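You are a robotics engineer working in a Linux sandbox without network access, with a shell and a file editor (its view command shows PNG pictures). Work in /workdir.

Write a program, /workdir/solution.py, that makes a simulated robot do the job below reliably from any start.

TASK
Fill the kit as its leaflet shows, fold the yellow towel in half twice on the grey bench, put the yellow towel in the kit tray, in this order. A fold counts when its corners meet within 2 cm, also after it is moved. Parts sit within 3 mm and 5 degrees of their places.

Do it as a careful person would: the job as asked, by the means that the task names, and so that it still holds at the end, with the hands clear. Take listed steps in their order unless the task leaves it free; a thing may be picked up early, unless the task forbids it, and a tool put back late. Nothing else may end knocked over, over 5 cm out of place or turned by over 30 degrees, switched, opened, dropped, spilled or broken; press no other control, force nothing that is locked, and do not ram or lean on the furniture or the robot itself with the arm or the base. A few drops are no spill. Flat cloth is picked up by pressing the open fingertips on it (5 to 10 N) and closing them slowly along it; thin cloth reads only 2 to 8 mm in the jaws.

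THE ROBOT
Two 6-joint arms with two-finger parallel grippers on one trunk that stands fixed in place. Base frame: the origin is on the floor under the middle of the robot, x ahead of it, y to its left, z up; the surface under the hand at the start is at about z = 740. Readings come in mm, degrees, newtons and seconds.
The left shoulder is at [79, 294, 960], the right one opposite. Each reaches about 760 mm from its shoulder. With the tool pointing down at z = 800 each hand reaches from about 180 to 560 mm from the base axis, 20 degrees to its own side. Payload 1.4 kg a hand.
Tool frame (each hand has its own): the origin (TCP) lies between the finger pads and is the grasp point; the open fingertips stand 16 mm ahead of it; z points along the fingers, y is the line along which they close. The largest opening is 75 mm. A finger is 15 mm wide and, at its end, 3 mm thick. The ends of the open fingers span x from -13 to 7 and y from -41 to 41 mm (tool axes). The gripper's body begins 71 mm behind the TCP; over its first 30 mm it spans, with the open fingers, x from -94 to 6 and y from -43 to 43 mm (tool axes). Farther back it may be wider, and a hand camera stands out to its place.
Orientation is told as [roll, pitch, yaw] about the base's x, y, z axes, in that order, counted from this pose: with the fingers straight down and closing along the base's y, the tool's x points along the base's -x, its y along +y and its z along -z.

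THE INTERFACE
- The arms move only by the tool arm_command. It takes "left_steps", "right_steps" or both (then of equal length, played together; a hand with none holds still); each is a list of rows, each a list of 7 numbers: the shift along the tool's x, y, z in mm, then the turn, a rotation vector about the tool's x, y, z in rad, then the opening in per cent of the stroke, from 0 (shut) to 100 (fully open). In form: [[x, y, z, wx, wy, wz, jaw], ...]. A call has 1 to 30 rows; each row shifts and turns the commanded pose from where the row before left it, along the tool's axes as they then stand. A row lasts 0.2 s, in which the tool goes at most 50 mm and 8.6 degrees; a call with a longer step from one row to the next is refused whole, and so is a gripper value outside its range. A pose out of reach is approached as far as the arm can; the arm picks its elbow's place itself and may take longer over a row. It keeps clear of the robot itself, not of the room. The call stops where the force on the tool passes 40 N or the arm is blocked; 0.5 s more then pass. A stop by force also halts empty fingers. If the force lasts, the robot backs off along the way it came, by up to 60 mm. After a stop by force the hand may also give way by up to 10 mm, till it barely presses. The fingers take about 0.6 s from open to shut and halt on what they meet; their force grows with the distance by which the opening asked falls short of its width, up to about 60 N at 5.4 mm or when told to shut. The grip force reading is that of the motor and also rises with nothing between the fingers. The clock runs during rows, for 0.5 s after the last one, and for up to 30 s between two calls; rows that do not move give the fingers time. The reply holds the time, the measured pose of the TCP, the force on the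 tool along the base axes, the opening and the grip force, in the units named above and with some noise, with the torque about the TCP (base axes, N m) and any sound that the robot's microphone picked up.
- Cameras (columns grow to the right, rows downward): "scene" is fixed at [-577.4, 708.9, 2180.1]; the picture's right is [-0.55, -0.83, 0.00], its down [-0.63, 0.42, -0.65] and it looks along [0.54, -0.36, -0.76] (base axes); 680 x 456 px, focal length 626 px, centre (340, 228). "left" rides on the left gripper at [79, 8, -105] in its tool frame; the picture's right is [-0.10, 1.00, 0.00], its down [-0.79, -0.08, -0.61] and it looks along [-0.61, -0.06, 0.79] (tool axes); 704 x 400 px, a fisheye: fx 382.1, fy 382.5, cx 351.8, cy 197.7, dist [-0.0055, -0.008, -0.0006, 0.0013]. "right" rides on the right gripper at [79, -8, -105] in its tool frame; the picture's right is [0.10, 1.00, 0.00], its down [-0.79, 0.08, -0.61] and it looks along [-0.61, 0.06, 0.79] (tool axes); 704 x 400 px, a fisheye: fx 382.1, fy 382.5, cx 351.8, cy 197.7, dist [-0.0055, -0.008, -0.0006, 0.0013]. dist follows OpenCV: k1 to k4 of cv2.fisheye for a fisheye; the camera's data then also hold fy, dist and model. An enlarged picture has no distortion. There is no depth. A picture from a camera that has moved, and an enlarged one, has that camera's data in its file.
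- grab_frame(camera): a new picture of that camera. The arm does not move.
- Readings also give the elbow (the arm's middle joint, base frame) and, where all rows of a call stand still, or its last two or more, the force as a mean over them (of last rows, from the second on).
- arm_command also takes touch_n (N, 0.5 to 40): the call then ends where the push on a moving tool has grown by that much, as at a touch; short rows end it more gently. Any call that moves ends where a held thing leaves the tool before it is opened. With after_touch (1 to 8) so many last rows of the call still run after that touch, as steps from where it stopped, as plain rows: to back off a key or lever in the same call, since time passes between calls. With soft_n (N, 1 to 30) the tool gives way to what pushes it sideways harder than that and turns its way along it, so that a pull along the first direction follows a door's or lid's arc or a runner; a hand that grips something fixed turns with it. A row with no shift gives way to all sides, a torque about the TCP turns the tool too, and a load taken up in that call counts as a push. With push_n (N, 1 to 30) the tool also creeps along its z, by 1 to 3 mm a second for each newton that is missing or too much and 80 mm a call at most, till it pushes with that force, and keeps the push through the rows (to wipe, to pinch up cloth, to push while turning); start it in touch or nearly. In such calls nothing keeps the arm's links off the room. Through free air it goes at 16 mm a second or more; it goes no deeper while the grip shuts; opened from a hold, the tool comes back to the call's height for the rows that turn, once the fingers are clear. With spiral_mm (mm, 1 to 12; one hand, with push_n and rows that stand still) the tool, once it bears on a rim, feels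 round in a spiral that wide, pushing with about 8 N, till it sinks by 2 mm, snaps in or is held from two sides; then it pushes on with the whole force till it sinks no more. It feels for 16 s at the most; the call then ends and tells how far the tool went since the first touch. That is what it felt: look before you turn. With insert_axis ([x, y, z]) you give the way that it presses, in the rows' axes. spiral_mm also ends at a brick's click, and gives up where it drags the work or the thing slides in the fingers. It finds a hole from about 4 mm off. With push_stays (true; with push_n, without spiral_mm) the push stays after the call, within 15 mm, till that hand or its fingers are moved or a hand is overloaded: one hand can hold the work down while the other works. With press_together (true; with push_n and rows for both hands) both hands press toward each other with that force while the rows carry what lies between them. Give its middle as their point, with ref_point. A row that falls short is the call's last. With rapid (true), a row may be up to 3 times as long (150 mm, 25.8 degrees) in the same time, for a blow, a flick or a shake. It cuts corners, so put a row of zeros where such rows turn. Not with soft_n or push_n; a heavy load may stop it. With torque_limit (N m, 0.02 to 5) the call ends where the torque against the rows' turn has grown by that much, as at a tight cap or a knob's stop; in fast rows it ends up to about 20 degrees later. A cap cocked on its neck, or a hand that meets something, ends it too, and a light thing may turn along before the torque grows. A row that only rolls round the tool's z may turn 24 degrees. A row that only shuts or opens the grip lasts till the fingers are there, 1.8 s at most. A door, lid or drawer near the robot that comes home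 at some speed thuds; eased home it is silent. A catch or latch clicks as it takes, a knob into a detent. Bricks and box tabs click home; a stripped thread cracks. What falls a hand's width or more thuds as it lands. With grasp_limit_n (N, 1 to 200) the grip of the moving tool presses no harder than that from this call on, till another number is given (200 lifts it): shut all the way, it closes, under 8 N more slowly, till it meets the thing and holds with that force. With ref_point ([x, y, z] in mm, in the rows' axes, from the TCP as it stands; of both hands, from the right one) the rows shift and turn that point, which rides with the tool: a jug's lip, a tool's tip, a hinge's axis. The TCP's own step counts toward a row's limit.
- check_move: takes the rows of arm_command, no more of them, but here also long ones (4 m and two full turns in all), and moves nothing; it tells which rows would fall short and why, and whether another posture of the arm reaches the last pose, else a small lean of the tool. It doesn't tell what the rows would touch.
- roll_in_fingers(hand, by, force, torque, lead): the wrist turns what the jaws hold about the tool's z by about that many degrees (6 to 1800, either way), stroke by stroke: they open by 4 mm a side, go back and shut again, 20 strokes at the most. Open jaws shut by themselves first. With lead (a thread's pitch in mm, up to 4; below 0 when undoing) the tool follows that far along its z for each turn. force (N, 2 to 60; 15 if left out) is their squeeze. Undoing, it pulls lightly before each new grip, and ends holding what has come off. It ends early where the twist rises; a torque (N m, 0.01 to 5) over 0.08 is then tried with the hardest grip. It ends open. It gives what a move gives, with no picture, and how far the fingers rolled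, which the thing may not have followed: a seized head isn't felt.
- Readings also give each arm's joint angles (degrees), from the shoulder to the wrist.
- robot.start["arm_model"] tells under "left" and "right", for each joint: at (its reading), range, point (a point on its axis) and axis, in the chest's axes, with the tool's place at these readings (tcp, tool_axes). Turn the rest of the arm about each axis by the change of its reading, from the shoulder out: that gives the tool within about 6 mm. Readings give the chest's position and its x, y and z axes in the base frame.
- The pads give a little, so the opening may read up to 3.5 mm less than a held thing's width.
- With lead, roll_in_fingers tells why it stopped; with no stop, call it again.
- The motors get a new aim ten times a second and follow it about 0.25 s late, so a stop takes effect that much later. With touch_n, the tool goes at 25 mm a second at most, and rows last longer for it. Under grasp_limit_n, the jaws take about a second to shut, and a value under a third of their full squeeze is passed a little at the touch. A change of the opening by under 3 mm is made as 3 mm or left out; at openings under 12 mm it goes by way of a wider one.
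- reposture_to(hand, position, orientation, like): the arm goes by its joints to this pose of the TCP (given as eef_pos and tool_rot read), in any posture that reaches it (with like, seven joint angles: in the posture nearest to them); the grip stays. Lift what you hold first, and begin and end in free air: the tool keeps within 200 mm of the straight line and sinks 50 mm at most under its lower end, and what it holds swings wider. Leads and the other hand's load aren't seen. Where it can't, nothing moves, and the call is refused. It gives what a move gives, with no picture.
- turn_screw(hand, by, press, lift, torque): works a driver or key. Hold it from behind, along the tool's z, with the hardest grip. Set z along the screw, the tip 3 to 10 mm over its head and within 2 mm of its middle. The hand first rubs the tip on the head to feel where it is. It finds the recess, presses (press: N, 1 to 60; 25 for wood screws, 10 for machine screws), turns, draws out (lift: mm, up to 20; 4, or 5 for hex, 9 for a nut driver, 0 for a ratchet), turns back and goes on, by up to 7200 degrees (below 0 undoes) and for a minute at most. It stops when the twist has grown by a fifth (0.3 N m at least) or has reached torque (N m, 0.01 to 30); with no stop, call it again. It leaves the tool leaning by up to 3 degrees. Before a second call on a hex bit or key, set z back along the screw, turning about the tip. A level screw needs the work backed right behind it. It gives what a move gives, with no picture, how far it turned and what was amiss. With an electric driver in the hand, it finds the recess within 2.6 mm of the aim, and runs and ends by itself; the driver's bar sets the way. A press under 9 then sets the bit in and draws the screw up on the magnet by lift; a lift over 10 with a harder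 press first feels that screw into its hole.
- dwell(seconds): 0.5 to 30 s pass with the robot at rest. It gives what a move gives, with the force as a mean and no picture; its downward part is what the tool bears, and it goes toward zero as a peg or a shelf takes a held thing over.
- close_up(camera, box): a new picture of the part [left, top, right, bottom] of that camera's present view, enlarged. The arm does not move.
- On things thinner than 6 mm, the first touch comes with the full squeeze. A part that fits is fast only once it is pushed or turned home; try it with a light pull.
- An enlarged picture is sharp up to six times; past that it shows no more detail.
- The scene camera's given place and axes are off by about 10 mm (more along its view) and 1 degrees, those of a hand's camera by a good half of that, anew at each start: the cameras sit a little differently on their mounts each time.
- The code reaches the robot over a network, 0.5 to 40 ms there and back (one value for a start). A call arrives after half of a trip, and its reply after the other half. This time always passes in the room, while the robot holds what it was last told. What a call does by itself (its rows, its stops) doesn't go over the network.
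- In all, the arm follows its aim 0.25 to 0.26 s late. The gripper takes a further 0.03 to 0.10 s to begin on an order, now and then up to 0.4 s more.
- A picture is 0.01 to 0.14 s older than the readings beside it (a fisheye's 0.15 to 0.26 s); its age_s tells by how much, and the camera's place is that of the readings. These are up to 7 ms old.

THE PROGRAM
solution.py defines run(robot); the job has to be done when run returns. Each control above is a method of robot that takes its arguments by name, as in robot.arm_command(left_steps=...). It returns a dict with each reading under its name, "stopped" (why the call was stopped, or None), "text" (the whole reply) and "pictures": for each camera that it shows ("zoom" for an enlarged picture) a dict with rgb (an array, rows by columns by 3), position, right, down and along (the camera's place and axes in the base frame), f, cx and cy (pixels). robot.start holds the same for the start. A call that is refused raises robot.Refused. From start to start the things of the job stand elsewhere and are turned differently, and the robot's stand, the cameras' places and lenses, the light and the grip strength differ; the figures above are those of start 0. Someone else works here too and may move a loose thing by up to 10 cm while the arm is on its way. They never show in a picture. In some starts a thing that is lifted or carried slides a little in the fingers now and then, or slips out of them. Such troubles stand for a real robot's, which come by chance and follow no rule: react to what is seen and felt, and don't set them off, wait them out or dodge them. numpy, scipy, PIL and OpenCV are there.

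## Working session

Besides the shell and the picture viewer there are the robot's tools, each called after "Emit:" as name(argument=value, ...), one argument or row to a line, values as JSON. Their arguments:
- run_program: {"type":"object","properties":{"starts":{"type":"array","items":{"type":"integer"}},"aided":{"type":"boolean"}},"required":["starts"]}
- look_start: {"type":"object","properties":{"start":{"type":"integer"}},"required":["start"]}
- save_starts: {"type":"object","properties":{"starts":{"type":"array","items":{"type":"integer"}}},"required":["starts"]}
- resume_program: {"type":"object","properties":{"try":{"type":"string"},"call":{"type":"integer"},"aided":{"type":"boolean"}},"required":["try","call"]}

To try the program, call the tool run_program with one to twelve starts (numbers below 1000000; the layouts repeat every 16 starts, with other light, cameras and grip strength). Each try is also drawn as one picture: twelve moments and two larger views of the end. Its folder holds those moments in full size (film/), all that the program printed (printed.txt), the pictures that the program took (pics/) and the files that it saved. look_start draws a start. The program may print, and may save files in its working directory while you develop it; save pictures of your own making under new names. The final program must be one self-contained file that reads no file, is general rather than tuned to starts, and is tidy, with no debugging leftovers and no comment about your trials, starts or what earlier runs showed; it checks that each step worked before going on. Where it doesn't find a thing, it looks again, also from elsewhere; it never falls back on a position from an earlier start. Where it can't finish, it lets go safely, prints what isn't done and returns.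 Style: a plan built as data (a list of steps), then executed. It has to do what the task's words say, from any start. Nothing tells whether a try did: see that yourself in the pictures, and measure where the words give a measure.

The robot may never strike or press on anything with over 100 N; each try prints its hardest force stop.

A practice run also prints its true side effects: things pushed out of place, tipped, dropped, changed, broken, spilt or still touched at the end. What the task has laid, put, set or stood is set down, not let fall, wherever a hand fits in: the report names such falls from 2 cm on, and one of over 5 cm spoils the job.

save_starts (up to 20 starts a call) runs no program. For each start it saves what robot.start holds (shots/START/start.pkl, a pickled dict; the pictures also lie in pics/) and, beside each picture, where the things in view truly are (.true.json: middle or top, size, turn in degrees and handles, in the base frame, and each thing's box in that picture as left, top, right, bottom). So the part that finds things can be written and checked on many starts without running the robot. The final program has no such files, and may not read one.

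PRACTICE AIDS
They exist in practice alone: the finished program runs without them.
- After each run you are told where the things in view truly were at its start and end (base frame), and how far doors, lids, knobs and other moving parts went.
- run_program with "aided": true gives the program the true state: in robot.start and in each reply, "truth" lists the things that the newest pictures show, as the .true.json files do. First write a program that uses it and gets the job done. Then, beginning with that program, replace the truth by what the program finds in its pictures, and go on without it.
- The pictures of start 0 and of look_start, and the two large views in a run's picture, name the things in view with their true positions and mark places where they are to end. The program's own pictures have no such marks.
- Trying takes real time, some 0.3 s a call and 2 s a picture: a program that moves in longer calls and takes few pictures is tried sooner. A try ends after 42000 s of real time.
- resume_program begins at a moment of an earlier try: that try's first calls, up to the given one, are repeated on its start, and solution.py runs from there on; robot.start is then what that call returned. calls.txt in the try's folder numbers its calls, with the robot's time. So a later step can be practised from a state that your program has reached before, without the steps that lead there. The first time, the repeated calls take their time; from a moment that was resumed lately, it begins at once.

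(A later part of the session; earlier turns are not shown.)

```bash
cd /workdir && cat src/b_tray.py src/c_cell.py
```

```text
# ---------------------------------------------------------------- the tray

TRAY_HALF = np.array([166.0, 114.0])
TRAY_RIM, TRAY_FLOOR, TRAY_WALL = 26.0, 5.0, 6.0
FOAM_TOP, FOAM_END = 17.0, -58.0
FOAM_MIDDLE, FOAM_HALF = np.array([-109.0, 0.0, FOAM_TOP]), np.array([51.0, 108.0])
BAY_MIDDLE = np.array([54.0, 0.0, TRAY_FLOOR])
PART_HEIGHT = 40.0
HALF_WIDTH = {"jar": 17.0, "stamp": 14.0}
POCKET_PLAY = 1.0
POCKETS = ([("jar", np.array([-85.0, y])) for y in (64, 0, -64)]
           + [("stamp", np.array([-136.0, y])) for y in (78, 26, -26, -78)])


def section(kind, count=20):
    """Points round a jar's or a stamp's section of half width 1, with their outward normals."""
    if kind == "jar":
        points = toward(np.arange(count) * 360 / count)
        return points, points
    normals = np.repeat(toward(np.arange(4) * 90), count // 4, 0)
    return normals + np.tile(np.linspace(-0.75, 0.75, count // 4), 4)[:, None] * left_of(normals), normals


def straight_edge(first, last, z, bright_side):
    count = int(length(np.subtract(last, first)) / 6)
    return np.c_[raised(np.linspace(first, last, count), z), np.tile(raised(bright_side), (count, 1))]


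def tray_edges(eye, taken):
    """The tray's edges that `eye` sees past the parts in the pockets `taken`.

    Each row holds a point and the direction of the edge's brighter side.
    """
    (x, y), (inner_x, inner_y) = TRAY_HALF, TRAY_HALF - TRAY_WALL
    lines = [([-inner_x, 4 - inner_y], [-inner_x, inner_y - 4], [-1, 0]),
             ([FOAM_END, 4 - inner_y], [FOAM_END, inner_y - 4], [1, 0])]
    if inner_x - eye[0] > eye[2] / 4:
        lines.append(([inner_x, 6 - inner_y], [inner_x, inner_y - 6], [1, 0]))
    for side in (-1, 1):
        lines += [([4 - x, side * y], [x - 4, side * y], [0, -side]),
                  ([side * x, 4 - y], [side * x, y - 4], [-side, 0]),
                  ([4 - inner_x, side * inner_y], [FOAM_END - 4, side * inner_y], [0, side])]
        if inner_y - side * eye[1] > eye[2] / 4:
            lines.append(([FOAM_END + 15, side * inner_y], [inner_x - 8, side * inner_y], [0, side]))
    edges = [straight_edge(first, last, TRAY_RIM, bright) for first, last, bright in lines]
    for kind, middle in POCKETS:
        half = HALF_WIDTH[kind] + POCKET_PLAY
        shape, normals = section(kind)
        points = middle + half * shape
        for z, other in ((FOAM_TOP, TRAY_FLOOR), (TRAY_FLOOR, FOAM_TOP)):
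            slope = (eye[:2] - points) / (eye[2] - z)
            past = np.linalg.norm(points + slope * (other - z) - middle, 2 if kind == "jar" else np.inf, axis=1)
            rim = points + slope * (TRAY_RIM - z)
            seen = (past < half - 0.3) & (abs(rim - FOAM_MIDDLE[:2]) < FOAM_HALF - 2).all(1)
            edges.append(np.c_[raised(points, z), raised(-normals)][seen])
    edges = np.vstack(edges)
    for middle, z in itertools.product(taken, np.linspace(FOAM_TOP, TRAY_FLOOR + PART_HEIGHT, 3)):
        sight = eye - edges[:, :3]
        edges = edges[length(edges[:, :2] + sight[:, :2] * (z - edges[:, 2:3]) / sight[:, 2:] - middle) > 22]
    return edges


def edge_normals(view, frame, edges):
    """Pixels of the edge points and the direction across each edge in the picture."""
    points, sides = edges[:, :3], edges[:, 3:6]
    along = edges[:, 6:9] if edges.shape[1] > 6 else np.cross(sides, UP)
    pixels, ahead, aside = (view.project(apply(frame, points + 0.5 * step)) for step in (0, along, sides))
    across = unit(left_of(ahead - pixels))
    return pixels, across * np.sign(np.sum(across * (aside - pixels), 1))[:, None]


def seek_edges(image, clear, pixels, across, reach):
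    """Offset of the strongest rise near each pixel (of the strongest change, in a colour image)."""
    offsets = np.arange(-reach - 1, reach + 1.01, 0.5)
    places = pixels[:, None] + offsets[:, None] * across[:, None]
    values = sample(image, places)
    rise, offsets = values[:, 2:] - values[:, :-2], offsets[1:-1]
    rise = length(rise) if rise.ndim == 3 else rise
    peak = np.argmax((rise * np.exp(-0.5 * (offsets / reach) ** 2))[:, 1:-1], 1) + 1
    strength = rise[np.arange(len(peak)), peak]
    weights = np.clip(rise - 0.4 * strength[:, None], 0, None) * (abs(offsets - offsets[peak, None]) < 2.1)
    visible = sample(clear, places).min(1) > 0.99
    return weights @ offsets / (weights.sum(1) + 1e-9), visible & (strength > 5), visible


def fit_edges(view, image, frame, model, reaches, freedom, close=0.8):
    """Move `frame` till the model's edges lie on those of the image.

    `freedom` tells how far each shift and turn of the frame may be expected to go. Returns the
    frame, the number of edge points that fit within `close` pixels and their share of those in view.
    """
    guess, change = frame, np.zeros(6)
    stiffness = np.diag(0.1 / np.maximum(freedom, 1e-4) ** 2)
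    for reach in reaches:
        edges = model(apply(inverse(frame), view.eye))
        pixels, across = edge_normals(view, frame, edges)
        offsets, found, visible = seek_edges(image, view.clear, pixels, across, reach)
        if found.sum() < 12:
            return guess, 0, 0.0
        points, across, aims = edges[found, :3], across[found], (pixels + across * offsets[:, None])[found]
        for _ in range(3):
            trials = [guess @ twist(change + step) for step in np.vstack([np.zeros(6), 0.01 * np.eye(6)])]
            misses = np.sum((aims - view.project(apply_each(np.array(trials), points))) * across, -1)
            slopes, miss = (misses[0] - misses[1:]) / 0.01, misses[0]
            weighted = slopes / (1 + (4 * miss / reach) ** 2)
            change += np.linalg.solve(weighted @ slopes.T + stiffness, weighted @ miss - stiffness @ change)
        frame = guess @ twist(change)
    fitting = int(np.sum(abs(miss) < close))
    return frame, fitting, fitting / visible.sum()


def brightness(rgb):
    return cv2.GaussianBlur(rgb[..., :2].mean(-1).astype(np.float32), (0, 0), 0.7)


def track_tray(view, guess, reaches, taken=(), freedom=(30, 30, 30, 6, 6, 6)):
    """The tray's pose in this picture, or None if it isn't near the guess."""
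    frame, fitting, share = fit_edges(view, brightness(view.rgb), guess, lambda eye: tray_edges(eye, taken),
                                      reaches, freedom)
    view.dbg = (fitting, round(share, 2))
    return frame if fitting > 90 and share > 0.62 or fitting > 45 and share > 0.85 else None


def tray_template(yaw, step, taken):
    """The dark foam with its pale rim and pockets, from above."""
    points = grid([-140, -140], [140, 140], step) @ yawed(yaw)[:2, :2] + FOAM_MIDDLE[:2]
    off = abs(points - FOAM_MIDDLE[:2]) - FOAM_HALF
    inside, pale = off.max(-1) < TRAY_WALL, off.max(-1) > 0
    for kind, middle in POCKETS:
        pale |= length(points - middle) < HALF_WIDTH[kind]
    for middle in taken:
        inside &= length(points - middle) > 22
    template = inside * (pale - pale[inside].mean())
    return template.astype(np.float32), inside.astype(np.float32)


def search_tray(view, taken=(), step=5.0):
    """The tray's pose from anywhere in this picture, or None."""
    points = raised(grid(view.eye[:2] - 550, view.eye[:2] + 550, step), FOAM_TOP)
    colours, seen = view.colours(points)
    if not seen.any():
        return None
    plan = brightness(np.where(seen[..., None], colours, np.median(colours[seen])))
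    matches = []
    for yaw in range(0, 360, 6):
        template, inside = tray_template(yaw, step, taken)
        mean, square = (cv2.filter2D(plan ** power, -1, inside / inside.sum()) for power in (1, 2))
        score = cv2.filter2D(plan, -1, template) / np.sqrt(np.maximum(square - mean ** 2, 0) + 200)
        best = np.unravel_index(np.argmax(score), score.shape)
        matches.append((score[best], pose(points[best], yawed(yaw)) @ pose(-FOAM_MIDDLE)))
    matches.sort(key=lambda match: -match[0])
    for (_, guess), first in itertools.product(matches[:5], (8, 16)):
        frame = track_tray(view, guess, (first, first, 8, 6, 4, 3, 2, 2), taken)
        if frame is not None:
            return frame
    return None


# ---------------------------------------------------------------- the workplace

BENCH = np.array([[-200.0, -440.0], [420.0, 800.0]])
LEAFLET_LEAN, LEAFLET_HEIGHT = 30.0, 275.0


class Workplace(Rig):
    """The robot together with what it knows of the bench."""

    def __init__(self, robot):
        super().__init__(robot)
        self.tray = np.eye(4)
        self.leaflet = None
        self.orders = []
        self.parts = {}
        self.filled = set()
        self.towel = None
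        self.towel_size = None
        self.towel_trailing = 0.0
        self.towel_area = raised(grid([-170, 170], [150, 550], 30)).reshape(-1, 3)
        self.random = np.random.default_rng(0)

    @property
    def taken(self):
        return [order.place for order in self.filled]

    @property
    def facing(self):
        return heading(self.right.stand[:3, 0])

    def expect_towel(self, frame, low, high):
        self.towel_trailing = heading(frame[:3, 0])
        self.towel_area = apply(frame, raised(grid(low, high, 30))).reshape(-1, 3)

    def leaflet_room(self, points):
        """Distance of points from the leaflet; till it is found, from all the space behind the tray."""
        if self.leaflet is None:
            return TRAY_HALF[0] + 0.25 * points[..., 2] - points[..., 0]
        foot, half_width = self.leaflet
        x, y, z = np.moveaxis(apply(inverse(foot), points), -1, 0)
        lean = np.radians(LEAFLET_LEAN)
        return outside(z * np.sin(lean) - x * np.cos(lean), abs(y) - half_width, z - LEAFLET_HEIGHT)

    def tray_room(self, points):
        x, y, z = np.moveaxis(apply(inverse(self.tray), points), -1, 0)
        beyond = outside(abs(x) - TRAY_HALF[0], abs(y) - TRAY_HALF[1])
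        walls = np.minimum(abs(beyond + TRAY_WALL / 2), abs(x - FOAM_END - TRAY_WALL / 2)) - TRAY_WALL / 2
        return np.min([outside(beyond, z - TRAY_FLOOR), outside(beyond, x - FOAM_END, z - FOAM_TOP),
                       outside(np.maximum(beyond, walls), z - TRAY_RIM)], 0)

    def drawn_in(self, arm, bearing, z=200.0):
        return pose(raised(arm.shoulder[:2] + 300 * toward(bearing), z), hand_axes(bearing))

    def route(self, arm, goal, floor):
        """A way to the pose through free air above `floor`, with the hand drawn in if need be."""
        first, last = (at_height(tool, max(tool[2, 3], floor)) for tool in (arm.tool, goal))
        bearings = [arm.bearing(tool[:3, 3]) for tool in (first, last)]
        near, far = (self.drawn_in(arm, bearing, floor + 20) for bearing in bearings)
        high = [self.drawn_in(arm, bearing) for bearing in bearings]
        routes, other = [], self.other(arm)
        for detour in ([], [near], [far], high[:1], high[1:], high):
            path = arm.joint_path([first, *detour, last])
            path[:, 2, 3] = np.maximum(path[:, 2, 3], floor)
            room = np.min([self.leaflet_room(apply_each(path, arm.outline(arm.width))).min(1) - 45,
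                           arm.body_room(path) - 5, arms_apart((arm, path), (other, other.tool[None]))[:, 0] - 25], 0)
            routes.append((np.maximum(-room, 0).max() + 4 * len(routes), [first, *path, goal]))
        return min(routes, key=lambda route: route[0])[1]

    def swing(self, arm, goal, floor=110.0):
        """Go to a pose through free air; returns whether the hand got there."""
        for extra in (0, 0, 50):
            self.move({arm: self.route(arm, goal, floor + extra)}, rest=2)
            if gap(arm.tool, goal)[0] < 14:
                return True
            log('RESYNC', gap(arm.tool, goal))
            arm.forget_command()
        return False

    def reach(self, arm, goal, floor=110.0):
        if not self.swing(arm, goal, floor):
            raise Failure(f"the {arm.hand} hand did not get where it was sent")

    def outward(self, arm, tool, distance):
        """The pose shifted to the arm's own side."""
        return shifted(tool, distance * unit(arm.shoulder - self.other(arm).shoulder))

    def parking(self, arm):
        return self.drawn_in(arm, self.facing + (65 if arm is self.left else -65), 220)

    def is_parked(self, arm):
        return gap(arm.tool, self.parking(arm))[0] < 40

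    def park(self, arm):
        """Fold the arm away to its own side."""
        if not self.is_parked(arm):
            self.reach(arm, self.parking(arm))

    def lookouts(self, arm, count=30000):
        """A random choice of tool poses in free air from which the camera can look round."""
        bearing = np.radians(self.random.uniform(-110, 110, count))
        reach, z = self.random.uniform(170, 620, count), self.random.uniform(110, 400, count)
        places = np.c_[arm.pivot[:2] + reach[:, None] * toward(np.degrees(bearing)), BENCH_HEIGHT + z]
        wrists = self.random.uniform([-65, -45, -110], [20, 45, 110], (count, 3))
        axes = turn(bearing[:, None] * UP) @ Rotation.from_euler("YXZ", wrists, degrees=True).as_matrix()
        tools = arm.stand @ pose(places, axes @ FINGERS_DOWN)
        tools = tools[arm.slack(tools) > 5]
        points = apply_each(tools, arm.outline(arm.width))
        free = (points[..., 2] > 90) & (self.leaflet_room(points) > 45)
        tools, other = tools[free.all(1) & (arm.body_room(tools) > 35)], self.other(arm)
        return tools[arms_apart((arm, tools), (other, other.tool[None]))[:, 0] > 50]

    @staticmethod
    def in_sight(arm, tools, points, border=12):
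        """For each tool pose, which of the points its camera would have in plain view."""
        lens = arm.lens
        lens.frame, lens.clear = arm.mount, np.ones_like(lens.clear)
        for hull in gripper_hulls(arm.width):
            lens.hide(hull, border + 8)
        pixels = lens.pixels(apply_each(inverse(tools @ arm.mount), points))
        inside = ((pixels > border) & (pixels < lens.size - border)).all(-1)
        columns, rows = np.moveaxis(np.clip(pixels, 0, lens.size - 1).astype(int), -1, 0)
        return inside & (lens.clear[rows, columns] > 0)

    def face(self, arm, points, border=20, within=400, normal=UP, steepness=0.7):
        """Take the camera to where it sees most of the points well; returns which it sees."""
        tools = self.lookouts(arm)
        sight = (tools @ arm.mount)[:, None, :3, 3] - points
        squareness = unit(sight) @ normal
        seen = self.in_sight(arm, tools, points, border) & (length(sight) < within) & (squareness > steepness)
        effort = length(arm.angles_for(tools) - arm.angles_for(arm.tool))
        best = np.argmax((seen * (1 + squareness)).mean(1) - 0.02 * effort)
        if seen[best].any():
            self.swing(arm, tools[best])
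        return seen[best]

    def survey(self, arm, points, most, **wishes):
        """Pictures that between them show the points."""
        for _ in range(most):
            seen = self.face(arm, points, **wishes)
            if seen.any():
                yield self.look(arm)
            if seen.all() or not seen.any():
                return
            points = points[~seen]


def find_tray(work):
    """Look round for the tray, and found the bench frame on it."""
    work.set_jaws({arm: 0 for arm in work.arms})
    work.park(work.left)
    arm = work.right
    for reach, bearing in itertools.product((260, 350), (30, -10, 55, -45)):
        place = raised(arm.shoulder[:2] + reach * toward(bearing), 230)
        work.move({arm: arm.joint_path([arm.tool, pose(place, hand_axes(bearing - 25))])}, rest=2)
        view = work.look(arm)
        tray = search_tray(view)
        if tray is not None:
            arm.calibrate([(view.read_frame, inverse(tray) @ view.frame)])
            work.left.rough_stand = arm.rough_stand
            work.left.set_errors(work.left.errors)
            return
    raise Failure("the kit tray is nowhere to be seen")


def foam_marks(work):
    return apply(work.tray, raised(grid([-160, -108], [-52, 108], 27), FOAM_TOP)).reshape(-1, 3)


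def calibrate_arm(work, hand, wanted=10):
    """Learn the arm's errors by looking at the tray from many postures."""
    arm, other = work.arms if hand == "left" else work.arms[::-1]
    work.park(other)
    marks = foam_marks(work)
    sightings, visited = [], [arm.angles_for(arm.tool)]
    for _ in range(3 * wanted):
        tools = work.lookouts(arm)
        sight = (tools @ arm.mount)[:, :3, 3] - marks.mean(0)
        tools = tools[(length(sight) < 400) & (unit(sight)[:, 2] > 0.7)]
        tools = tools[np.argsort(-work.in_sight(arm, tools, marks, 20).mean(1), kind="stable")[:60]]
        angles = arm.angles_for(tools)
        novelty = length((angles[:, None] - visited) * [2, 1, 1, 1, 1.5, 0.7]).min(1)
        visited.append(angles[np.argmax(novelty)])
        work.swing(arm, tools[np.argmax(novelty)])
        view = work.look(arm)
        tray = track_tray(view, work.tray, (14, 9, 6, 4, 3, 2, 2)) if sightings else None
        tray = search_tray(view) if tray is None else tray
        if tray is None:
            log('cal lost')
            continue
        sightings.append((view.read_frame, work.tray @ inverse(tray) @ view.frame))
        misfit = arm.calibrate(sightings)
        if misfit.max() > 4:
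            log('cal pop', hand, len(sightings), misfit.round(1))
            sightings.pop(int(np.argmax(misfit)))
            arm.calibrate(sightings)
        if len(sightings) == wanted:
            log('cal', hand, misfit.round(1))
            arm.calibrated = True
            return
    raise Failure(f"the {hand} arm could not be calibrated on the tray")


def refind_tray(work, arm):
    """Look where the tray stands now."""
    for shift in ([0, 0, 0], [0, -90, 0], [0, 90, 0], [90, 0, 0]):
        work.face(arm, foam_marks(work) + shift, border=50, within=450)
        view = work.look(arm)
        tray = track_tray(view, work.tray, (12, 8, 5, 3, 2, 2), work.taken)
        tray = search_tray(view, work.taken) if tray is None else tray
        if tray is not None:
            log('refind', tray[:3, 3], heading(tray[:3, 0]))
            work.tray = levelled(tray)
            return
    raise Failure("the kit tray was lost from sight")
```

```bash
cd /workdir && cat dev/r2.py; cat dev/r5.py; cat dev/sol.py; cat sm.py; cat l1.sh fl.sh mk.sh; cat dev/u3.py dev/u4.py
```

```text
exec(open('sol.py').read());exec(open('fake.py').read())
import sys,time
for s in sys.argv[1].split(','):
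    run='134_start'+s;n=[int(l.split(':')[0]) for l in open(f'../runs/{run}/out.txt') if 'CP next 11' in l][0]
    w=cp(run,n);w.robot=Fake(w);print(run,open_ground(w),free_stretch(w))
    if 's' in sys.argv[2]:
      for t in (0,180):
        rect(w,apply(ahead(w,open_ground(w),50,t),[25,0,0])[:2],w.facing+t,(270,335));q=w.towel.quadrangle()
        for k in (0,3):smooth(w,q[k].tip,q[k-2].tip);w.robot.quiet=True;clear_hands(w);w.robot.quiet=False
    if 'f' in sys.argv[2]:
      rect(w,ahead(w,open_ground(w),50)[:2,3],w.facing,(315,335));fold_once(w)
      c=ahead(w,.75*open_ground(w)+85,-6,-57);rect(w,c[:2,3],w.facing-57,(157,335));fold_again(w)
      turn_stack(w);c=ahead(w,open_ground(w)/2+110,-85,42)@pose([56,0,0]);rect(w,c[:2,3],w.facing+42,(168,157));stow_towel(w)
exec(open('sol.py').read());exec(open('fake.py').read())
import sys
for s in sys.argv[1].split(','):
    run='134_start'+s;n=[int(l.split(':')[0]) for l in open(f'../runs/{run}/out.txt') if 'CP next 11' in l][0]
    w=cp(run,n);A=inverse(ahead(w,0,0));print(run,round(open_ground(w)),'edge',apply(A,raised(BENCH[0]))[0].round(),'leaflet',apply(A,w.leaflet[0][:3,3]).round(),'default x',round(.75*open_ground(w)+85))
    for yaw in(-28,-34,-40,-46):
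      o=[]
      for x in (350,375,400):
        for y in (-50,-25,0,25):
          frame=ahead(w,x,y,yaw);width=157;crease=frame@pose([-width/2,0,0]);Y=heading(frame[:3,0])
          tools,cost=cheapest({w.left:pinches(w,w.left,apply(crease,[16,5,0]),Y+90,Y),w.right:pinches(w,w.right,apply(crease,[width-22,5,17]),Y+90,Y)})
          o.append(f'{cost:5.0f}')
        o.append('|')
      print(yaw,'near %.0f'%(168*abs(np.sin(np.radians(yaw)))+79*np.cos(np.radians(yaw))),*o)
"""Fill the printing kit, fold the yellow towel twice and lay it in the kit tray.

Lengths are in mm. Places are given in the bench frame: its origin lies on the bench under the
middle of the tray as first found, x points to the tray's empty bay, y to the left and z up.
"""
import copy
import itertools
import re
from collections import Counter
from dataclasses import dataclass
from typing import Callable

import cv2
import numpy as np
from scipy import ndimage
from scipy.optimize import least_squares, linear_sum_assignment
from scipy.spatial.transform import Rotation

HANDS = ("left", "right")
BENCH_HEIGHT = 740.0
STROKE = 75.0
FINGERTIP = 16.0
LONGEST_ROW = (49.0, 8.4)
UP = np.array([0.0, 0.0, 1.0])
FINGERS_DOWN = np.diag([-1.0, 1.0, -1.0])


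class Failure(Exception):
    """A step that could not be done."""


# ---------------------------------------------------------------- geometry

def turn(vector):
    return Rotation.from_rotvec(vector).as_matrix()


def turn_vector(matrix):
    return Rotation.from_matrix(matrix).as_rotvec()


def yawed(degrees):
    return turn(np.radians(degrees) * UP)


def pose(position, axes=np.eye(3)):
    result = np.zeros(np.broadcast_shapes(np.shape(position)[:-1], axes.shape[:-2]) + (4, 4))
    result[..., :3, :3], result[..., :3, 3], result[..., 3, 3] = axes, position, 1
    return result


def twist(values):
    """The pose made of a shift and a rotation vector in degrees."""
    return pose(values[:3], turn(np.radians(values[3:])))


def inverse(frame):
    return np.linalg.inv(frame)


def apply(frame, points):
    return np.asarray(points, float) @ frame[:3, :3].T + frame[:3, 3]


def apply_each(frames, points):
    return points @ np.swapaxes(frames[..., :3, :3], -1, -2) + frames[..., None, :3, 3]


def shifted(frame, shift):
    return pose(shift) @ frame


def at_height(frame, z):
    return shifted(frame, (z - frame[2, 3]) * UP)


def blend(first, second, share):
    axes = first[:3, :3] @ turn(share * turn_vector(first[:3, :3].T @ second[:3, :3]))
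    return pose(first[:3, 3] + share * (second[:3, 3] - first[:3, 3]), axes)


def gap(first, second):
    """Distance and angle (degrees) between two poses."""
    step = inverse(first) @ second
    return length(step[:3, 3]), np.degrees(length(turn_vector(step[:3, :3])))


def length(vector):
    return np.linalg.norm(vector, axis=-1)


def unit(vector):
    return vector / (length(vector)[..., None] + 1e-12)


def outside(*excesses):
    """Distance from a box, given how far a point lies beyond each pair of its faces."""
    excess = np.stack(np.broadcast_arrays(*excesses), -1)
    return length(np.maximum(excess, 0)) + np.minimum(excess.max(-1), 0)


def left_of(vector):
    return np.stack([-vector[..., 1], vector[..., 0]], -1)


def heading(vector):
    return np.degrees(np.arctan2(vector[..., 1], vector[..., 0]))


def toward(degrees):
    return np.stack([np.cos(np.radians(degrees)), np.sin(np.radians(degrees))], -1)


def wrapped(degrees, period=360):
    return (degrees + period / 2) % period - period / 2


def raised(xy, z=0.0):
    xy = np.asarray(xy, float)[..., :2]
    return np.concatenate([xy, np.full(xy.shape[:-1] + (1,), z)], -1)


def levelled(frame):
    """The frame as it would stand upright on the bench."""
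    return pose(raised(frame[:3, 3]), yawed(heading(frame[:3, 0])))


def grid(low, high, step):
    xs, ys = (np.arange(a, b + step / 2, step) for a, b in zip(low, high))
    return np.stack(np.meshgrid(xs, ys, indexing="ij"), -1)


def hand_axes(yaw, lean=0.0, roll=0.0):
    """Fingers down, closing across `yaw`; they lean toward `yaw` and roll toward its left."""
    angles = np.stack(np.broadcast_arrays(yaw, roll, np.negative(lean)), -1)
    return Rotation.from_euler("ZXY", angles, degrees=True).as_matrix() @ FINGERS_DOWN


# ---------------------------------------------------------------- cameras

def sample(image, pixels):
    pixels = np.asarray(pixels, np.float32)
    rows = pixels.reshape(-1, 1, 2) if pixels.ndim == 2 else pixels
    values = cv2.remap(image, rows[..., 0], rows[..., 1], cv2.INTER_LINEAR)
    return values[:, 0] if pixels.ndim == 2 else values


def gripper_hulls(opening, back=58):
    """Corner points of both fingers and of their rail, in the tool frame."""
    inner = opening / 2
    finger = np.array([[7, inner, 16], [7, inner + 3, 16], [-13, inner, 16], [-13, inner + 3, 16],
                       [7, inner, -52], [7, inner + 28, -52], [-back, inner, -52], [-back, inner + 28, -52]])
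    half = max(inner + 28, 45)
    rail = np.array(list(itertools.product((7, -94), np.linspace(-half, half, 5), (-56, -100))))
    return [finger, finger * [1, -1, 1], rail]


class View:
    """A picture with its lens and its camera's pose."""

    def __init__(self, picture, frame=None):
        axes = np.array([picture["right"], picture["down"], picture["along"]]).T
        self.read_frame = pose(picture["position"], turn(turn_vector(axes)))
        self.frame = self.read_frame if frame is None else frame
        self.rgb = np.asarray(picture["rgb"], np.uint8)
        self.size = np.array(self.rgb.shape[1::-1])
        self.focal = np.array([picture["f"], picture.get("fy", picture["f"])])
        self.centre = np.array([picture["cx"], picture["cy"]]) - 0.5
        self.fisheye = np.r_[picture["dist"][::-1], 1] if picture.get("model") == "fisheye" else None
        self.clear = np.ones(self.rgb.shape[:2], np.float32)

    @property
    def eye(self):
        return self.frame[:3, 3]

    def pixels(self, local):
        """Pixels of points given in the camera's own axes."""
        if self.fisheye is None:
            return local[..., :2] / np.maximum(local[..., 2:], 1.0) * self.focal + self.centre
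        angle = np.arctan2(length(local[..., :2]), local[..., 2])[..., None]
        return unit(local[..., :2]) * angle * np.polyval(self.fisheye, angle ** 2) * self.focal + self.centre

    def project(self, points):
        return self.pixels(apply(inverse(self.frame), points))

    def rays(self, pixels):
        flat = (np.asarray(pixels, float) - self.centre) / self.focal
        radius = length(flat)[..., None]
        angle = np.arctan(radius)
        for _ in range(0 if self.fisheye is None else 6):
            angle = radius / np.polyval(self.fisheye, angle ** 2)
        return np.concatenate([unit(flat) * np.sin(angle), np.cos(angle)], -1) @ self.frame[:3, :3].T

    def onto(self, pixels, z):
        rays = self.rays(pixels)
        return self.eye + rays * (z - self.eye[2]) / np.minimum(rays[..., 2:], -1e-3)

    def hide(self, points, margin):
        """Mark the outline of these points as hidden."""
        hull = cv2.convexHull(np.clip(self.project(points), -9000, 9000).astype(np.int32))
        cv2.fillConvexPoly(self.clear, hull, 0)
        cv2.polylines(self.clear, [hull], True, 0, max(1, int(2 * margin)))

    def colours(self, points):
        """The colour seen at each point, and whether the point is in plain view."""
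        pixels = self.project(points)
        return sample(self.rgb, pixels), sample(self.clear, pixels) > 0.99


# ---------------------------------------------------------------- arms

class Arm:
    """Kinematics of one arm, with the errors of its readings as learnt from its camera.

    Angles are those of the six moving joints in radians, counted from a straight, level arm.
    """

    JOINTS = [0, 1, 3, 4, 5, 6]
    # Expected size of the errors: stand (mm, degrees), joints 2 to 6, camera mount, sag.
    ERROR_SIZE = np.array([60, 60, 4, 0.5, 0.5, 10, 0.5, 0.7, 3, 3, 3, 6, 6, 6, 0.5, 0.5, 0.5,
                           0.4, 0.4, 0.4, 0.3])
    USUAL_SAG = np.array([0.4, -0.2, 0.9, 0.4])
    STIFFNESS = np.array([80, 80, 80, 10, 10, 10]) * 1000.0
    FRICTION = np.radians([0.15, 0.4, 0.35, 0.28, 0.1, 0.2])
    # Balls (tool frame x, y, z, radius) that the robot keeps off its own body.
    GUARD = np.array([[x, side * y, z, radius] for side in (-1, 1) for x, y, z, radius in (
        (-9, 3, 4, 32), (-80, 27, -65, 27), (-5, 35, -58, 21), (-94, 18, -97, 8),
        (91, 9, -127, 12), (-45, 0, -168, 35))])
    # Radii of the same balls, of the wrist's two motors and of the arm behind them, that the two arms keep apart.
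    BALL_RADII = np.array([15, 9, 9, 12, 17, 43] * 2 + [42, 53] + [40] * 4 + [55] * 3)

    def __init__(self, hand, start):
        model = start["arm_model"][hand]
        chest = np.array(start["chest position"])
        points = np.array(model["point"])[self.JOINTS] + chest
        tool = pose(model["tcp"] + chest, turn(turn_vector(np.array(model["tool_axes"]).T)))
        wrist = points[5] + tool[:3, 2] * ((points[4] - points[5]) @ tool[:3, 2])
        self.hand = hand
        self.pivot = raised(points[0], points[1][2])
        self.links = length(np.diff([self.pivot, *points[1:4], wrist], axis=0))
        self.wrist = apply(inverse(tool), wrist)
        mirrored = -np.sign(model["axis"][0][2])
        travel = np.radians(np.array(model["range"]).T - model["at"])[:, self.JOINTS]
        self.limits = self.inverse_kinematics(tool) + np.sort(travel * [mirrored, 1, 1, 1, mirrored, mirrored], 0)
        self.lens = View(start["pictures"][hand])
        self.jaw = STROKE
        self.note(start)
        self.forget_command()
        self.read_mount = inverse(self.read_tool) @ self.lens.read_frame
        self.rough_stand = pose(-BENCH_HEIGHT * UP)
        self.set_errors(np.zeros(len(self.ERROR_SIZE)))
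        self.calibrated = False

    def note(self, reply):
        if self.hand + "_eef_pos" in reply:
            axes = Rotation.from_euler("xyz", reply[self.hand + "_tool_rot"], degrees=True).as_matrix()
            self.read_tool = pose(reply[self.hand + "_eef_pos"], axes @ FINGERS_DOWN)
            self.width, self.squeeze = reply[self.hand + "_width"], reply[self.hand + "_grip_force"]

    def forget_command(self):
        self.command, self.lead = self.read_tool, np.zeros(6)

    def rows_through(self, tools, openings):
        """Command rows through these poses, one each; every joint is led by as much as friction holds it back."""
        commands, last = [self.command], self.inverse_kinematics(self.command) - self.lead
        for angles in self.allowed(self.angles_for(np.array(tools))):
            self.lead, last = np.clip(self.lead + 4 * (angles - last), -self.FRICTION, self.FRICTION), angles
            command = self.forward_kinematics(angles + self.lead)
            commands.append(blend(commands[-1], command, 1 / max(1, *np.divide(gap(commands[-1], command), LONGEST_ROW))))
        self.command = commands[-1]
        steps = inverse(commands[:-1]) @ commands[1:]
        jaws = np.broadcast_to(openings, len(tools)) * 100 / STROKE
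        rows = np.c_[steps[:, :3, 3], turn_vector(steps[:, :3, :3]), np.clip(jaws, 0, 100)]
        return np.where(abs(rows) < 1e-8, 0, rows)

    def set_errors(self, errors):
        self.errors = errors
        self.stand = self.rough_stand @ pose(self.pivot) @ twist(errors[:6]) @ pose(-self.pivot)
        self.offsets = np.radians(np.r_[0, errors[6:11]])
        self.mount = self.read_mount @ twist(errors[11:17])
        self.sag = np.radians(self.USUAL_SAG + errors[17:])

    def inverse_kinematics(self, tool):
        wrist = tool[..., :3, :3] @ self.wrist + tool[..., :3, 3] - self.pivot
        azimuth = np.arctan2(wrist[..., 1], wrist[..., 0])
        axes = turn(-azimuth[..., None] * UP) @ tool[..., :3, :3] @ FINGERS_DOWN
        pitch = np.arctan2(axes[..., 0, 2], axes[..., 2, 2]) + np.pi / 2
        offset, upper, fore, hand = self.links
        out = length(wrist[..., :2]) - offset - hand * np.cos(pitch)
        down = -wrist[..., 2] - hand * np.sin(pitch)
        elbow = np.arccos(np.clip((out ** 2 + down ** 2 - upper ** 2 - fore ** 2) / (2 * upper * fore), -1, 1))
        shoulder = np.arctan2(down, out) - np.arctan2(fore * np.sin(elbow), upper + fore * np.cos(elbow))
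        return np.stack([-azimuth, shoulder, elbow, pitch - shoulder - elbow,
                         -np.arcsin(np.clip(axes[..., 1, 2], -1, 1)),
                         np.arctan2(axes[..., 1, 0], axes[..., 1, 1])], -1)

    def forward_kinematics(self, angles):
        slopes = np.cumsum(angles[..., 1:4], -1)
        out, down = self.links[0] + np.cos(slopes) @ self.links[1:], np.sin(slopes) @ self.links[1:]
        wrist = np.stack([out * np.cos(angles[..., 0]), -out * np.sin(angles[..., 0]), -down], -1)
        hand = Rotation.from_euler("YXZ", np.concatenate([slopes[..., 2:] - np.pi / 2, angles[..., 4:]], -1))
        axes = turn(-angles[..., :1] * UP) @ hand.as_matrix() @ FINGERS_DOWN
        return pose(self.pivot + wrist - axes @ self.wrist, axes)

    def deviation(self, angles):
        """True joint angles less the read ones."""
        levers = np.cos(np.cumsum(angles[..., 1:4], -1))
        side, pitch = angles[..., 4], angles[..., 1:4].sum(-1)
        loads = np.stack([levers @ [1, 0.7, 0.3] - 1, levers[..., 1:] @ [1, 0.4] - 1,
                          levers[..., 2] * (0.4 + 0.6 * np.cos(side)), -np.sin(side) * np.sin(pitch)], -1)
        result = np.zeros_like(angles) + self.offsets
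        result[..., 1:5] += self.sag * loads
< truncated lines 340-2162 >
...rk.towel_size = np.array([depth / 2, width])
    hanger = Hanger(work, work.arms, work.facing)
    hanger.widen(4)
    hanger.double(ahead(work, open_ground(work) / 2 + 115, 30, -20), depth / 2 - 20, 225, 12, 40)
    end = ahead(work, 0.75 * open_ground(work) + 85, -6, -57) @ pose([-depth / 4, 0, 0])
    hanger.go([end @ twist([0, 0, 9, 0, -40, 0])], 10, 1)
    say(work, 'turned')
    work.set_jaws({arm: 18 for arm in work.arms})
    hanger.go([end @ twist([-35, 0, 35, 0, -40, 0])], 12)
    hanger.withdraw()


def fold_again(work):
    """Lift the doubled towel by its middle line and lay it down doubled again, the crease toward the tray.

    A pinch on top would catch only the upper layer of the open edge. So the left hand first lifts the crease,
    which raises a ridge through both layers, and the right hand takes that ridge without pressing on it.
    """
    (left, right), (frame, (width, depth), _) = work.arms, work.towel.rectangle()
    crease, yaw = frame @ pose([-width / 2, 0, 0]), heading(frame[:3, 0])
    tools, cost = cheapest({left: pinches(work, left, apply(crease, [16, 5, 0]), yaw + 90, yaw),
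                            right: pinches(work, right, apply(crease, [width - 24, 5, 17]), yaw + 90, yaw)})
    log('F2', round(cost), told(tools))
    if cost >= IMPOSSIBLE:
        raise Failure("the doubled towel cannot be reached")
    pinch(work, {left: tools[left]}, 44)
    work.move({left: [shifted(tools[left], 76 * UP)]}, step=8)
    log('tent', tips(work, frame)[0], rel(frame))
    right.jaw = 46
    high, *low = ({right: shifted(tools[right], z * UP + x * crease[:3, 0])} for x, z in ((70, 85), (20, 50), (0, 0)))
    work.reach(right, eased(work, high)[right], 120)
    glide(work, low, 12, 1)
    full(work, right)
    clamp(work, [right])
    log('ridge', right.width, tips(work, frame), rel(frame))
    full(work, right)
    if not all(map(holds, work.arms)):
        raise Failure("the fingers did not catch the cloth")
    work.towel_size = np.array([depth / 2, width])
    hanger = Hanger(work, work.arms, yaw + 90)
    hanger.widen(3)
    hanger.double(ahead(work, open_ground(work) / 2 + 110, -85, 42), depth / 2 - 32, 225, 10, 48)


def way_in(work, distance, z):
    """Where the right hand holds the folded towel at this distance from its place in the bay.

    The towel is held off its middle and lags in turning, so the hand comes in slantwise and turned beyond square.
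    """
    return work.tray @ pose(BAY_MIDDLE + [54 - distance / 3, distance - 52, z], yawed(106))


def turn_stack(work):
    """Turn the folded towel toward the tray and let go of it; the right hand stays open round its crease."""
    (left, right), hanger = work.arms, Hanger(work, [work.right], work.towel_trailing)
    work.set_jaws({left: 18})
    out = shifted(left.aim, hanger.frame[:3, :3] @ [-24, 12, 24])
    away = tip_pose(apply(hanger.frame, [20, 190, 100]), hand_axes(work.towel_trailing - 90, 24))
    glide(work, [{left: tool, right: right.aim} for tool in (out, away)], 12, 0, hanger.frame)
    work.set_jaws({left: 0})
    work.park(left)
    say(work, 'alone')
    end = way_in(work, 228, 8)
    hanger.go([at_height(blend(hanger.frame, end, share), z) for share, z in ((0, 45), (0.5, 45))] + [end], 10, 1)
    work_jaws(work, [right], 20, right.tool[:3, 3] - 100 * UP)
    work.expect_towel(end @ pose(np.zeros(3), yawed(-20)), [20, -55], [165, 160])
    say(work, 'turned')
    full(work, right)


def check_fold(work):
    """See that the towel's outline is the rectangle that the first fold should have left."""
    see_towel(work, 3.0)
    _, size, stray = work.towel.rectangle()
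    closeups(work)
    if abs(size - work.towel_size).max() > 14 or stray > 12:
        raise Failure("the towel's corners do not meet")


def check_stack(work):
    """See that the twice folded towel has straight and square edges where it lies free of the right hand."""
    hand = pose(raised(apply(work.right.tool, FINGERTIP * UP)), yawed(work.towel_trailing))
    see_towel(work, 5.0, beyond=hand @ pose([45, 0, 0]))
    _, size, stray = work.towel.rectangle()
    closeups(work)
    if abs(size - work.towel_size)[1] > 14 or stray > 12:
        raise Failure("the towel's corners do not meet")


def stow_towel(work):
    """Take the folded towel by its crease and draw it over the tray's wall into the bay."""
    arm = work.right
    work.park(work.left)
    clamp(work, [arm], arm.tool[:3, 3] - 100 * UP)
    if not holds(arm):
        raise Failure("the fingers did not catch the folded towel")
    hanger = Hanger(work, [arm], heading(way_in(work, 0, 0)[:3, 0]))
    hanger.go([way_in(work, *station) for station in ((240, 50), (205, 86), (135, 86), (65, 58), (0, 24))], 12, 1)
    work_jaws(work, hanger.hands, 20, hanger.frame[:3, 3] - 100 * UP)
    hanger.go([hanger.frame @ pose([-x, 0, z]) for x, z in ((40, 20), (65, 58))], 8)
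    say(work, 'out')
    work.expect_towel(work.tray @ pose(BAY_MIDDLE, yawed(90)), [-130, -120], [130, 120])


def pat_towel(work):
    """Press the four stacked corners flat."""
    see_towel(work, TRAY_FLOOR + 5, convex=True)
    pat(work, work.towel.quadrangle()[1])


def check_tray(work):
    """See that the towel lies inside the tray's bay, still folded."""
    see_towel(work, TRAY_FLOOR + 5, convex=True)
    _, size, stray = work.towel.rectangle()
    closeups(work)
    if abs(apply(inverse(work.tray), raised(work.towel.points)) - BAY_MIDDLE).max() > TRAY_HALF[1]:
        raise Failure("the towel is not inside the bay")
    if abs(size - work.towel_size).max() > 18 or stray > 18:
        raise Failure("the towel has come unfolded")


def fetch_tray(work):
    """Slide the tray back to where it was found."""
    if gap(work.tray, np.eye(4))[0] > 12:
        slide_tray(work, np.eye(4))


# ---------------------------------------------------------------- the plan

def let_go(work):
    """Lower whatever the hands hold, release it and rise clear."""
    for arm in work.arms:
        arm.forget_command()
    laden = [arm for arm in work.arms if holds(arm)]
    if laden:
        overhang = BENCH[0, 0] + 150 - min(arm.tool[0, 3] for arm in laden)
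        if work.towel is not None and overhang > 0:
            work.move({arm: [shifted(arm.tool, [overhang, 0, 0])] for arm in laden}, step=20)
        lowered = {arm: [at_height(arm.tool, min(arm.tool[2, 3], GRIP_HEIGHT - PAD_AHEAD))] for arm in laden}
        work.move(lowered, step=10, touch_n=12)
        work.set_jaws({arm: arm.width + JAW_SPARE if work.towel is None else 60 for arm in laden})
    low = [arm for arm in work.arms if arm.tool[2, 3] < 80]
    if low:
        work.move({arm: [drawn_back(arm.tool), at_height(work.outward(arm, drawn_back(arm.tool), 60 * (len(low) - 1)), 110)]
                   for arm in low}, step=12)


def clear_hands(work):
    for arm in work.arms:
        work.park(arm)


@dataclass(frozen=True)
class Step:
    """One step of the plan. When it fails, the work is taken up again `back` steps before it."""

    task: str
    action: Callable
    arguments: tuple = ()
    back: int = 0
    tries: int = 2


JOB = [
    Step("find the kit tray", find_tray),
    Step("calibrate the left arm", calibrate_arm, ("left",)),
    Step("calibrate the right arm", calibrate_arm, ("right",)),
    Step("find the leaflet", find_leaflet),
    Step("read the leaflet", read_leaflet, back=1),
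    Step("find the kit's parts", find_parts),
    Step("put the ink jars in their pockets", fill_pockets, ("jar",), back=1, tries=3),
    Step("put the stamps in their pockets", fill_pockets, ("stamp",), back=2, tries=3),
    Step("check the kit", check_kit, back=3, tries=3),
    Step("slide the tray aside", make_room),
    Step("spread the towel", spread_towel, tries=8),
    Step("smooth the towel", smooth_towel, back=1, tries=12),
    Step("fold the towel once", fold_once, back=2, tries=5),
    Step("check the first fold", check_fold, back=3, tries=6),
    Step("fold the towel again", fold_again, back=1, tries=5),
    Step("turn the folded towel toward the tray", turn_stack, back=5, tries=5),
    Step("check the second fold", check_stack, back=6, tries=6),
    Step("put the towel in the tray", stow_towel, back=7, tries=6),
    Step("pat the towel's corners flat", pat_towel),
    Step("check the towel in the tray", check_tray, back=9, tries=4),
]
TIDYING = [
    Step("slide the tray back", fetch_tray),
    Step("take the hands clear", clear_hands),
]


def execute(work, plan):
    """Work through the plan; returns the steps that are left undone."""
    position, failures = 0, Counter()
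    while position < len(plan):
        step = plan[position]
        try:
            step.action(work, *step.arguments)
            position += 1
        except (Failure, work.robot.Refused) as trouble:
            print(f"Trouble in the step '{step.task}': {trouble}.")
            let_go(work)
            failures[step] += 1
            if failures[step] == step.tries:
                break
            position -= step.back
    return plan[position:]


def run(robot):
    work = Workplace(robot)
    undone = execute(work, JOB) + execute(work, TIDYING)
    print("Not done: " + "; ".join(step.task for step in undone) if undone else "The job is done.")

import pickle
np.set_printoptions(precision=1,suppress=True,linewidth=200)
VIEWS=[{}]
def log(*a):print(*a)
def views(run):
    L=pickle.load(open(f'/workdir/runs/{run}/views.pkl','rb'))
    for l in L:
        v=View.__new__(View);v.__dict__.update(l['view']);
        if v.rgb.ndim<3:v.rgb=cv2.imdecode(v.rgb,-1);v.clear=cv2.imdecode(v.clear,-1)
        v.clear=v.clear.astype(np.float32);l['view']=v
    return L
def TT(truth):
    t=truth['kit tray'];return inverse(pose([*t['centre'][:2],740],yawed(t['yaw']+90)))
def _mk(c,d):o=c.__new__(c);o.__dict__.update(d);return o
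def _work(d):
    w=_mk(Workplace,d);w.left,w.right=w.arms=[_mk(Arm,{**a,'lens':_mk(View,a['lens'])}) for a in d['arms']];w.orders=[_mk(Part,o) for o in d['orders']]
    w.parts={w.orders[i]:_mk(Part,p) for i,p in d['parts'].items()};w.filled={w.orders[i] for i in d['filled']};w.towel=d['towel'] and _mk(Shape,d['towel']);return w
def cp(run,n):return _work(pickle.load(open(f'/workdir/runs/{run}/cp{n}.pkl','rb'))['w'])
def say(*a):pass
def rel(*a):return ''
def told(T):return T and [(a.hand[0],round(heading(t[:3,1])-90),round(-np.degrees(np.arcsin(t[2,0])))) for a,t in T.items()]
import sys,os,re
R=[r for r in sorted(os.listdir('/workdir/runs')) if re.search(sys.argv[1],r)]
for r in R:
    o=[];k=3
    for l in open(f'/workdir/runs/{r}/out.txt'):
        w=l.split()
        if 'CP next' in l:k=int(w[3])
        elif ' shape ' in l:
            m=re.search(r'\] -?\d+ \[(\S+?)\.? (\S+?)\.?\] (\d+)',l);s=f'{m[1]}x{m[2]}/{m[3]}'
            if k==10:o.append(w[2][1:] if w[2][0]=='0' else w[2])
            elif k==11:o.append('S'+s)
            else:
                e=re.search(r'SPREAD (\d+)',l);c=re.search(r'(\[\[.*\]\])$',l.strip())
                if c and not e:
                    import numpy as np
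                    c=np.array(eval(c[1]));d=np.linalg.norm(c[:,None]-c,axis=-1)+np.eye(4)*999;e=[0,'%d,%d'%(d.min(),d.min(1).max())]
                if k!=18:o.append({13:'F1',16:'F2',19:'TRAY'}.get(k,str(k))+f'@{w[0][:-1]}({s} e{e[1] if e else ""})')
        elif w[1:2]==['trail']:o.append('T')
        elif w[1:2]==['pinch'] and re.search(r', 0\.[0-9]( |$)',l.strip()):o.append('x')
        elif w[1:2]==['unfold']:o.append('U')
        elif w[1:2]==['taut']:o.append('H%d'%float(w[3]))
        elif 'FAIL' in l:o.append('<<'+w[0]+' '.join(w[-6:])+'>>')
        elif 'REACH' in l:o.append('R'+('b' if 'body' in l else 'a' if 'other arm' in l else ''))
        elif 'STOP' in l and 'left the tool' not in l:o.append('STOP@'+w[0])
        elif 'real time' in l:o.append('t'+w[-1])
        elif 'Error' in l:o.append(l.strip())
    print(r,' '.join(o))
#!/bin/bash
cd /workdir; cat runs/$(ls runs|tail -1)/out.txt | grep -v -E "${1:-zzzz}" | sed 's/\.\([] ,]\)/\1/g; s/, /,/g'| cut -c1-${2:-150}
#!/bin/bash
# fold logs of runs matching $1, from step $2 up to step $3
cd /workdir; for r in $(ls runs | grep -E "$1"); do echo "== $r"; awk -v a=${2:-11} -v b=${3:-19} '/CP next/{k=$4;next} (k>=a&&k<=b)||k==""' runs/$r/out.txt | grep -v -E " hold |seated|plan seats| take |refind|'jar'| down 1 |left the tool${4:+|$4}" | sed 's/\.\([] ,]\)/\1/g; s/ ,/,/g; s/, /,/g; s/lying end/LE/' | cut -c1-${5:-150}; done
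#!/bin/bash
cd /workdir; cat src/[a-y]_*.py dev/dbg.py "$@" > solution.py; python3 -m py_compile solution.py; cat src/[a-y]_*.py > dev/sol.py; cat >> dev/sol.py <<'F'

import pickle
np.set_printoptions(precision=1,suppress=True,linewidth=200)
VIEWS=[{}]
def log(*a):print(*a)
def views(run):
    L=pickle.load(open(f'/workdir/runs/{run}/views.pkl','rb'))
    for l in L:
        v=View.__new__(View);v.__dict__.update(l['view']);
        if v.rgb.ndim<3:v.rgb=cv2.imdecode(v.rgb,-1);v.clear=cv2.imdecode(v.clear,-1)
        v.clear=v.clear.astype(np.float32);l['view']=v
    return L
def TT(truth):
    t=truth['kit tray'];return inverse(pose([*t['centre'][:2],740],yawed(t['yaw']+90)))
def _mk(c,d):o=c.__new__(c);o.__dict__.update(d);return o
def _work(d):
    w=_mk(Workplace,d);w.left,w.right=w.arms=[_mk(Arm,{**a,'lens':_mk(View,a['lens'])}) for a in d['arms']];w.orders=[_mk(Part,o) for o in d['orders']]
    w.parts={w.orders[i]:_mk(Part,p) for i,p in d['parts'].items()};w.filled={w.orders[i] for i in d['filled']};w.towel=d['towel'] and _mk(Shape,d['towel']);return w
def cp(run,n):return _work(pickle.load(open(f'/workdir/runs/{run}/cp{n}.pkl','rb'))['w'])
def say(*a):pass
F
echo "def rel(*a):return ''" >> dev/sol.py
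grep '^def told' dev/dbg.py >> dev/sol.py
exec(open('sol.py').read())
import os,sys
D=[]
for r in sorted(os.listdir('../runs')):
    if not re.search(sys.argv[1],r):continue
    for v in views(r):
        if 'shape' not in v:continue
        s=_mk(Shape,dict(points=v['shape'],trailing=0,free=np.ones(len(v['shape']),bool)));s.share=cv2.contourArea(np.float32(s.points))/325**2
        if s.share<.7:continue
        D.append((r[9:],v['n'],s.points,s.share,apply(v['T0'],v['truth']['yellow towel']['own_corners'])))
pickle.dump(D,open('open.pkl','wb'))
exec(open('sol.py').read())
D=pickle.load(open('open.pkl','rb'));R=[]
for r,n,p,share,C in D:
    s=_mk(Shape,dict(points=p,trailing=0,free=np.ones(len(p),bool)));cs=s.corners()
    if share<.93:continue
    for q in s.quadrangle():
        c=min(cs,key=lambda c:length(c.tip-q.tip));k=np.argmin(length(C[:,:2]-q.tip));t=C[k]
        R.append((c.bluntness,(t[:2]-q.tip)@toward(q.inward),t[2],c.angle,int(r),n,k))
R=np.array(R);print(len(R))
for lo in range(0,20):
    m=(R[:,0]>=lo)&(R[:,0]<lo+1+99*(lo==19))
    if m.any():print(lo,m.sum(),'tucked',(m&(R[:,1]>3)&(R[:,2]<3)).sum(),'over',(m&(R[:,1]>3)&(R[:,2]>=3)).sum(),'up',(m&(R[:,1]<=3)&(R[:,2]>9)).sum())
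print(R[(R[:,1]>3)&(R[:,0]<8)])
print(R[(R[:,1]>3)&(R[:,2]>=3)][:,[1,2,4,5,6]].round().astype(int).tolist())
```

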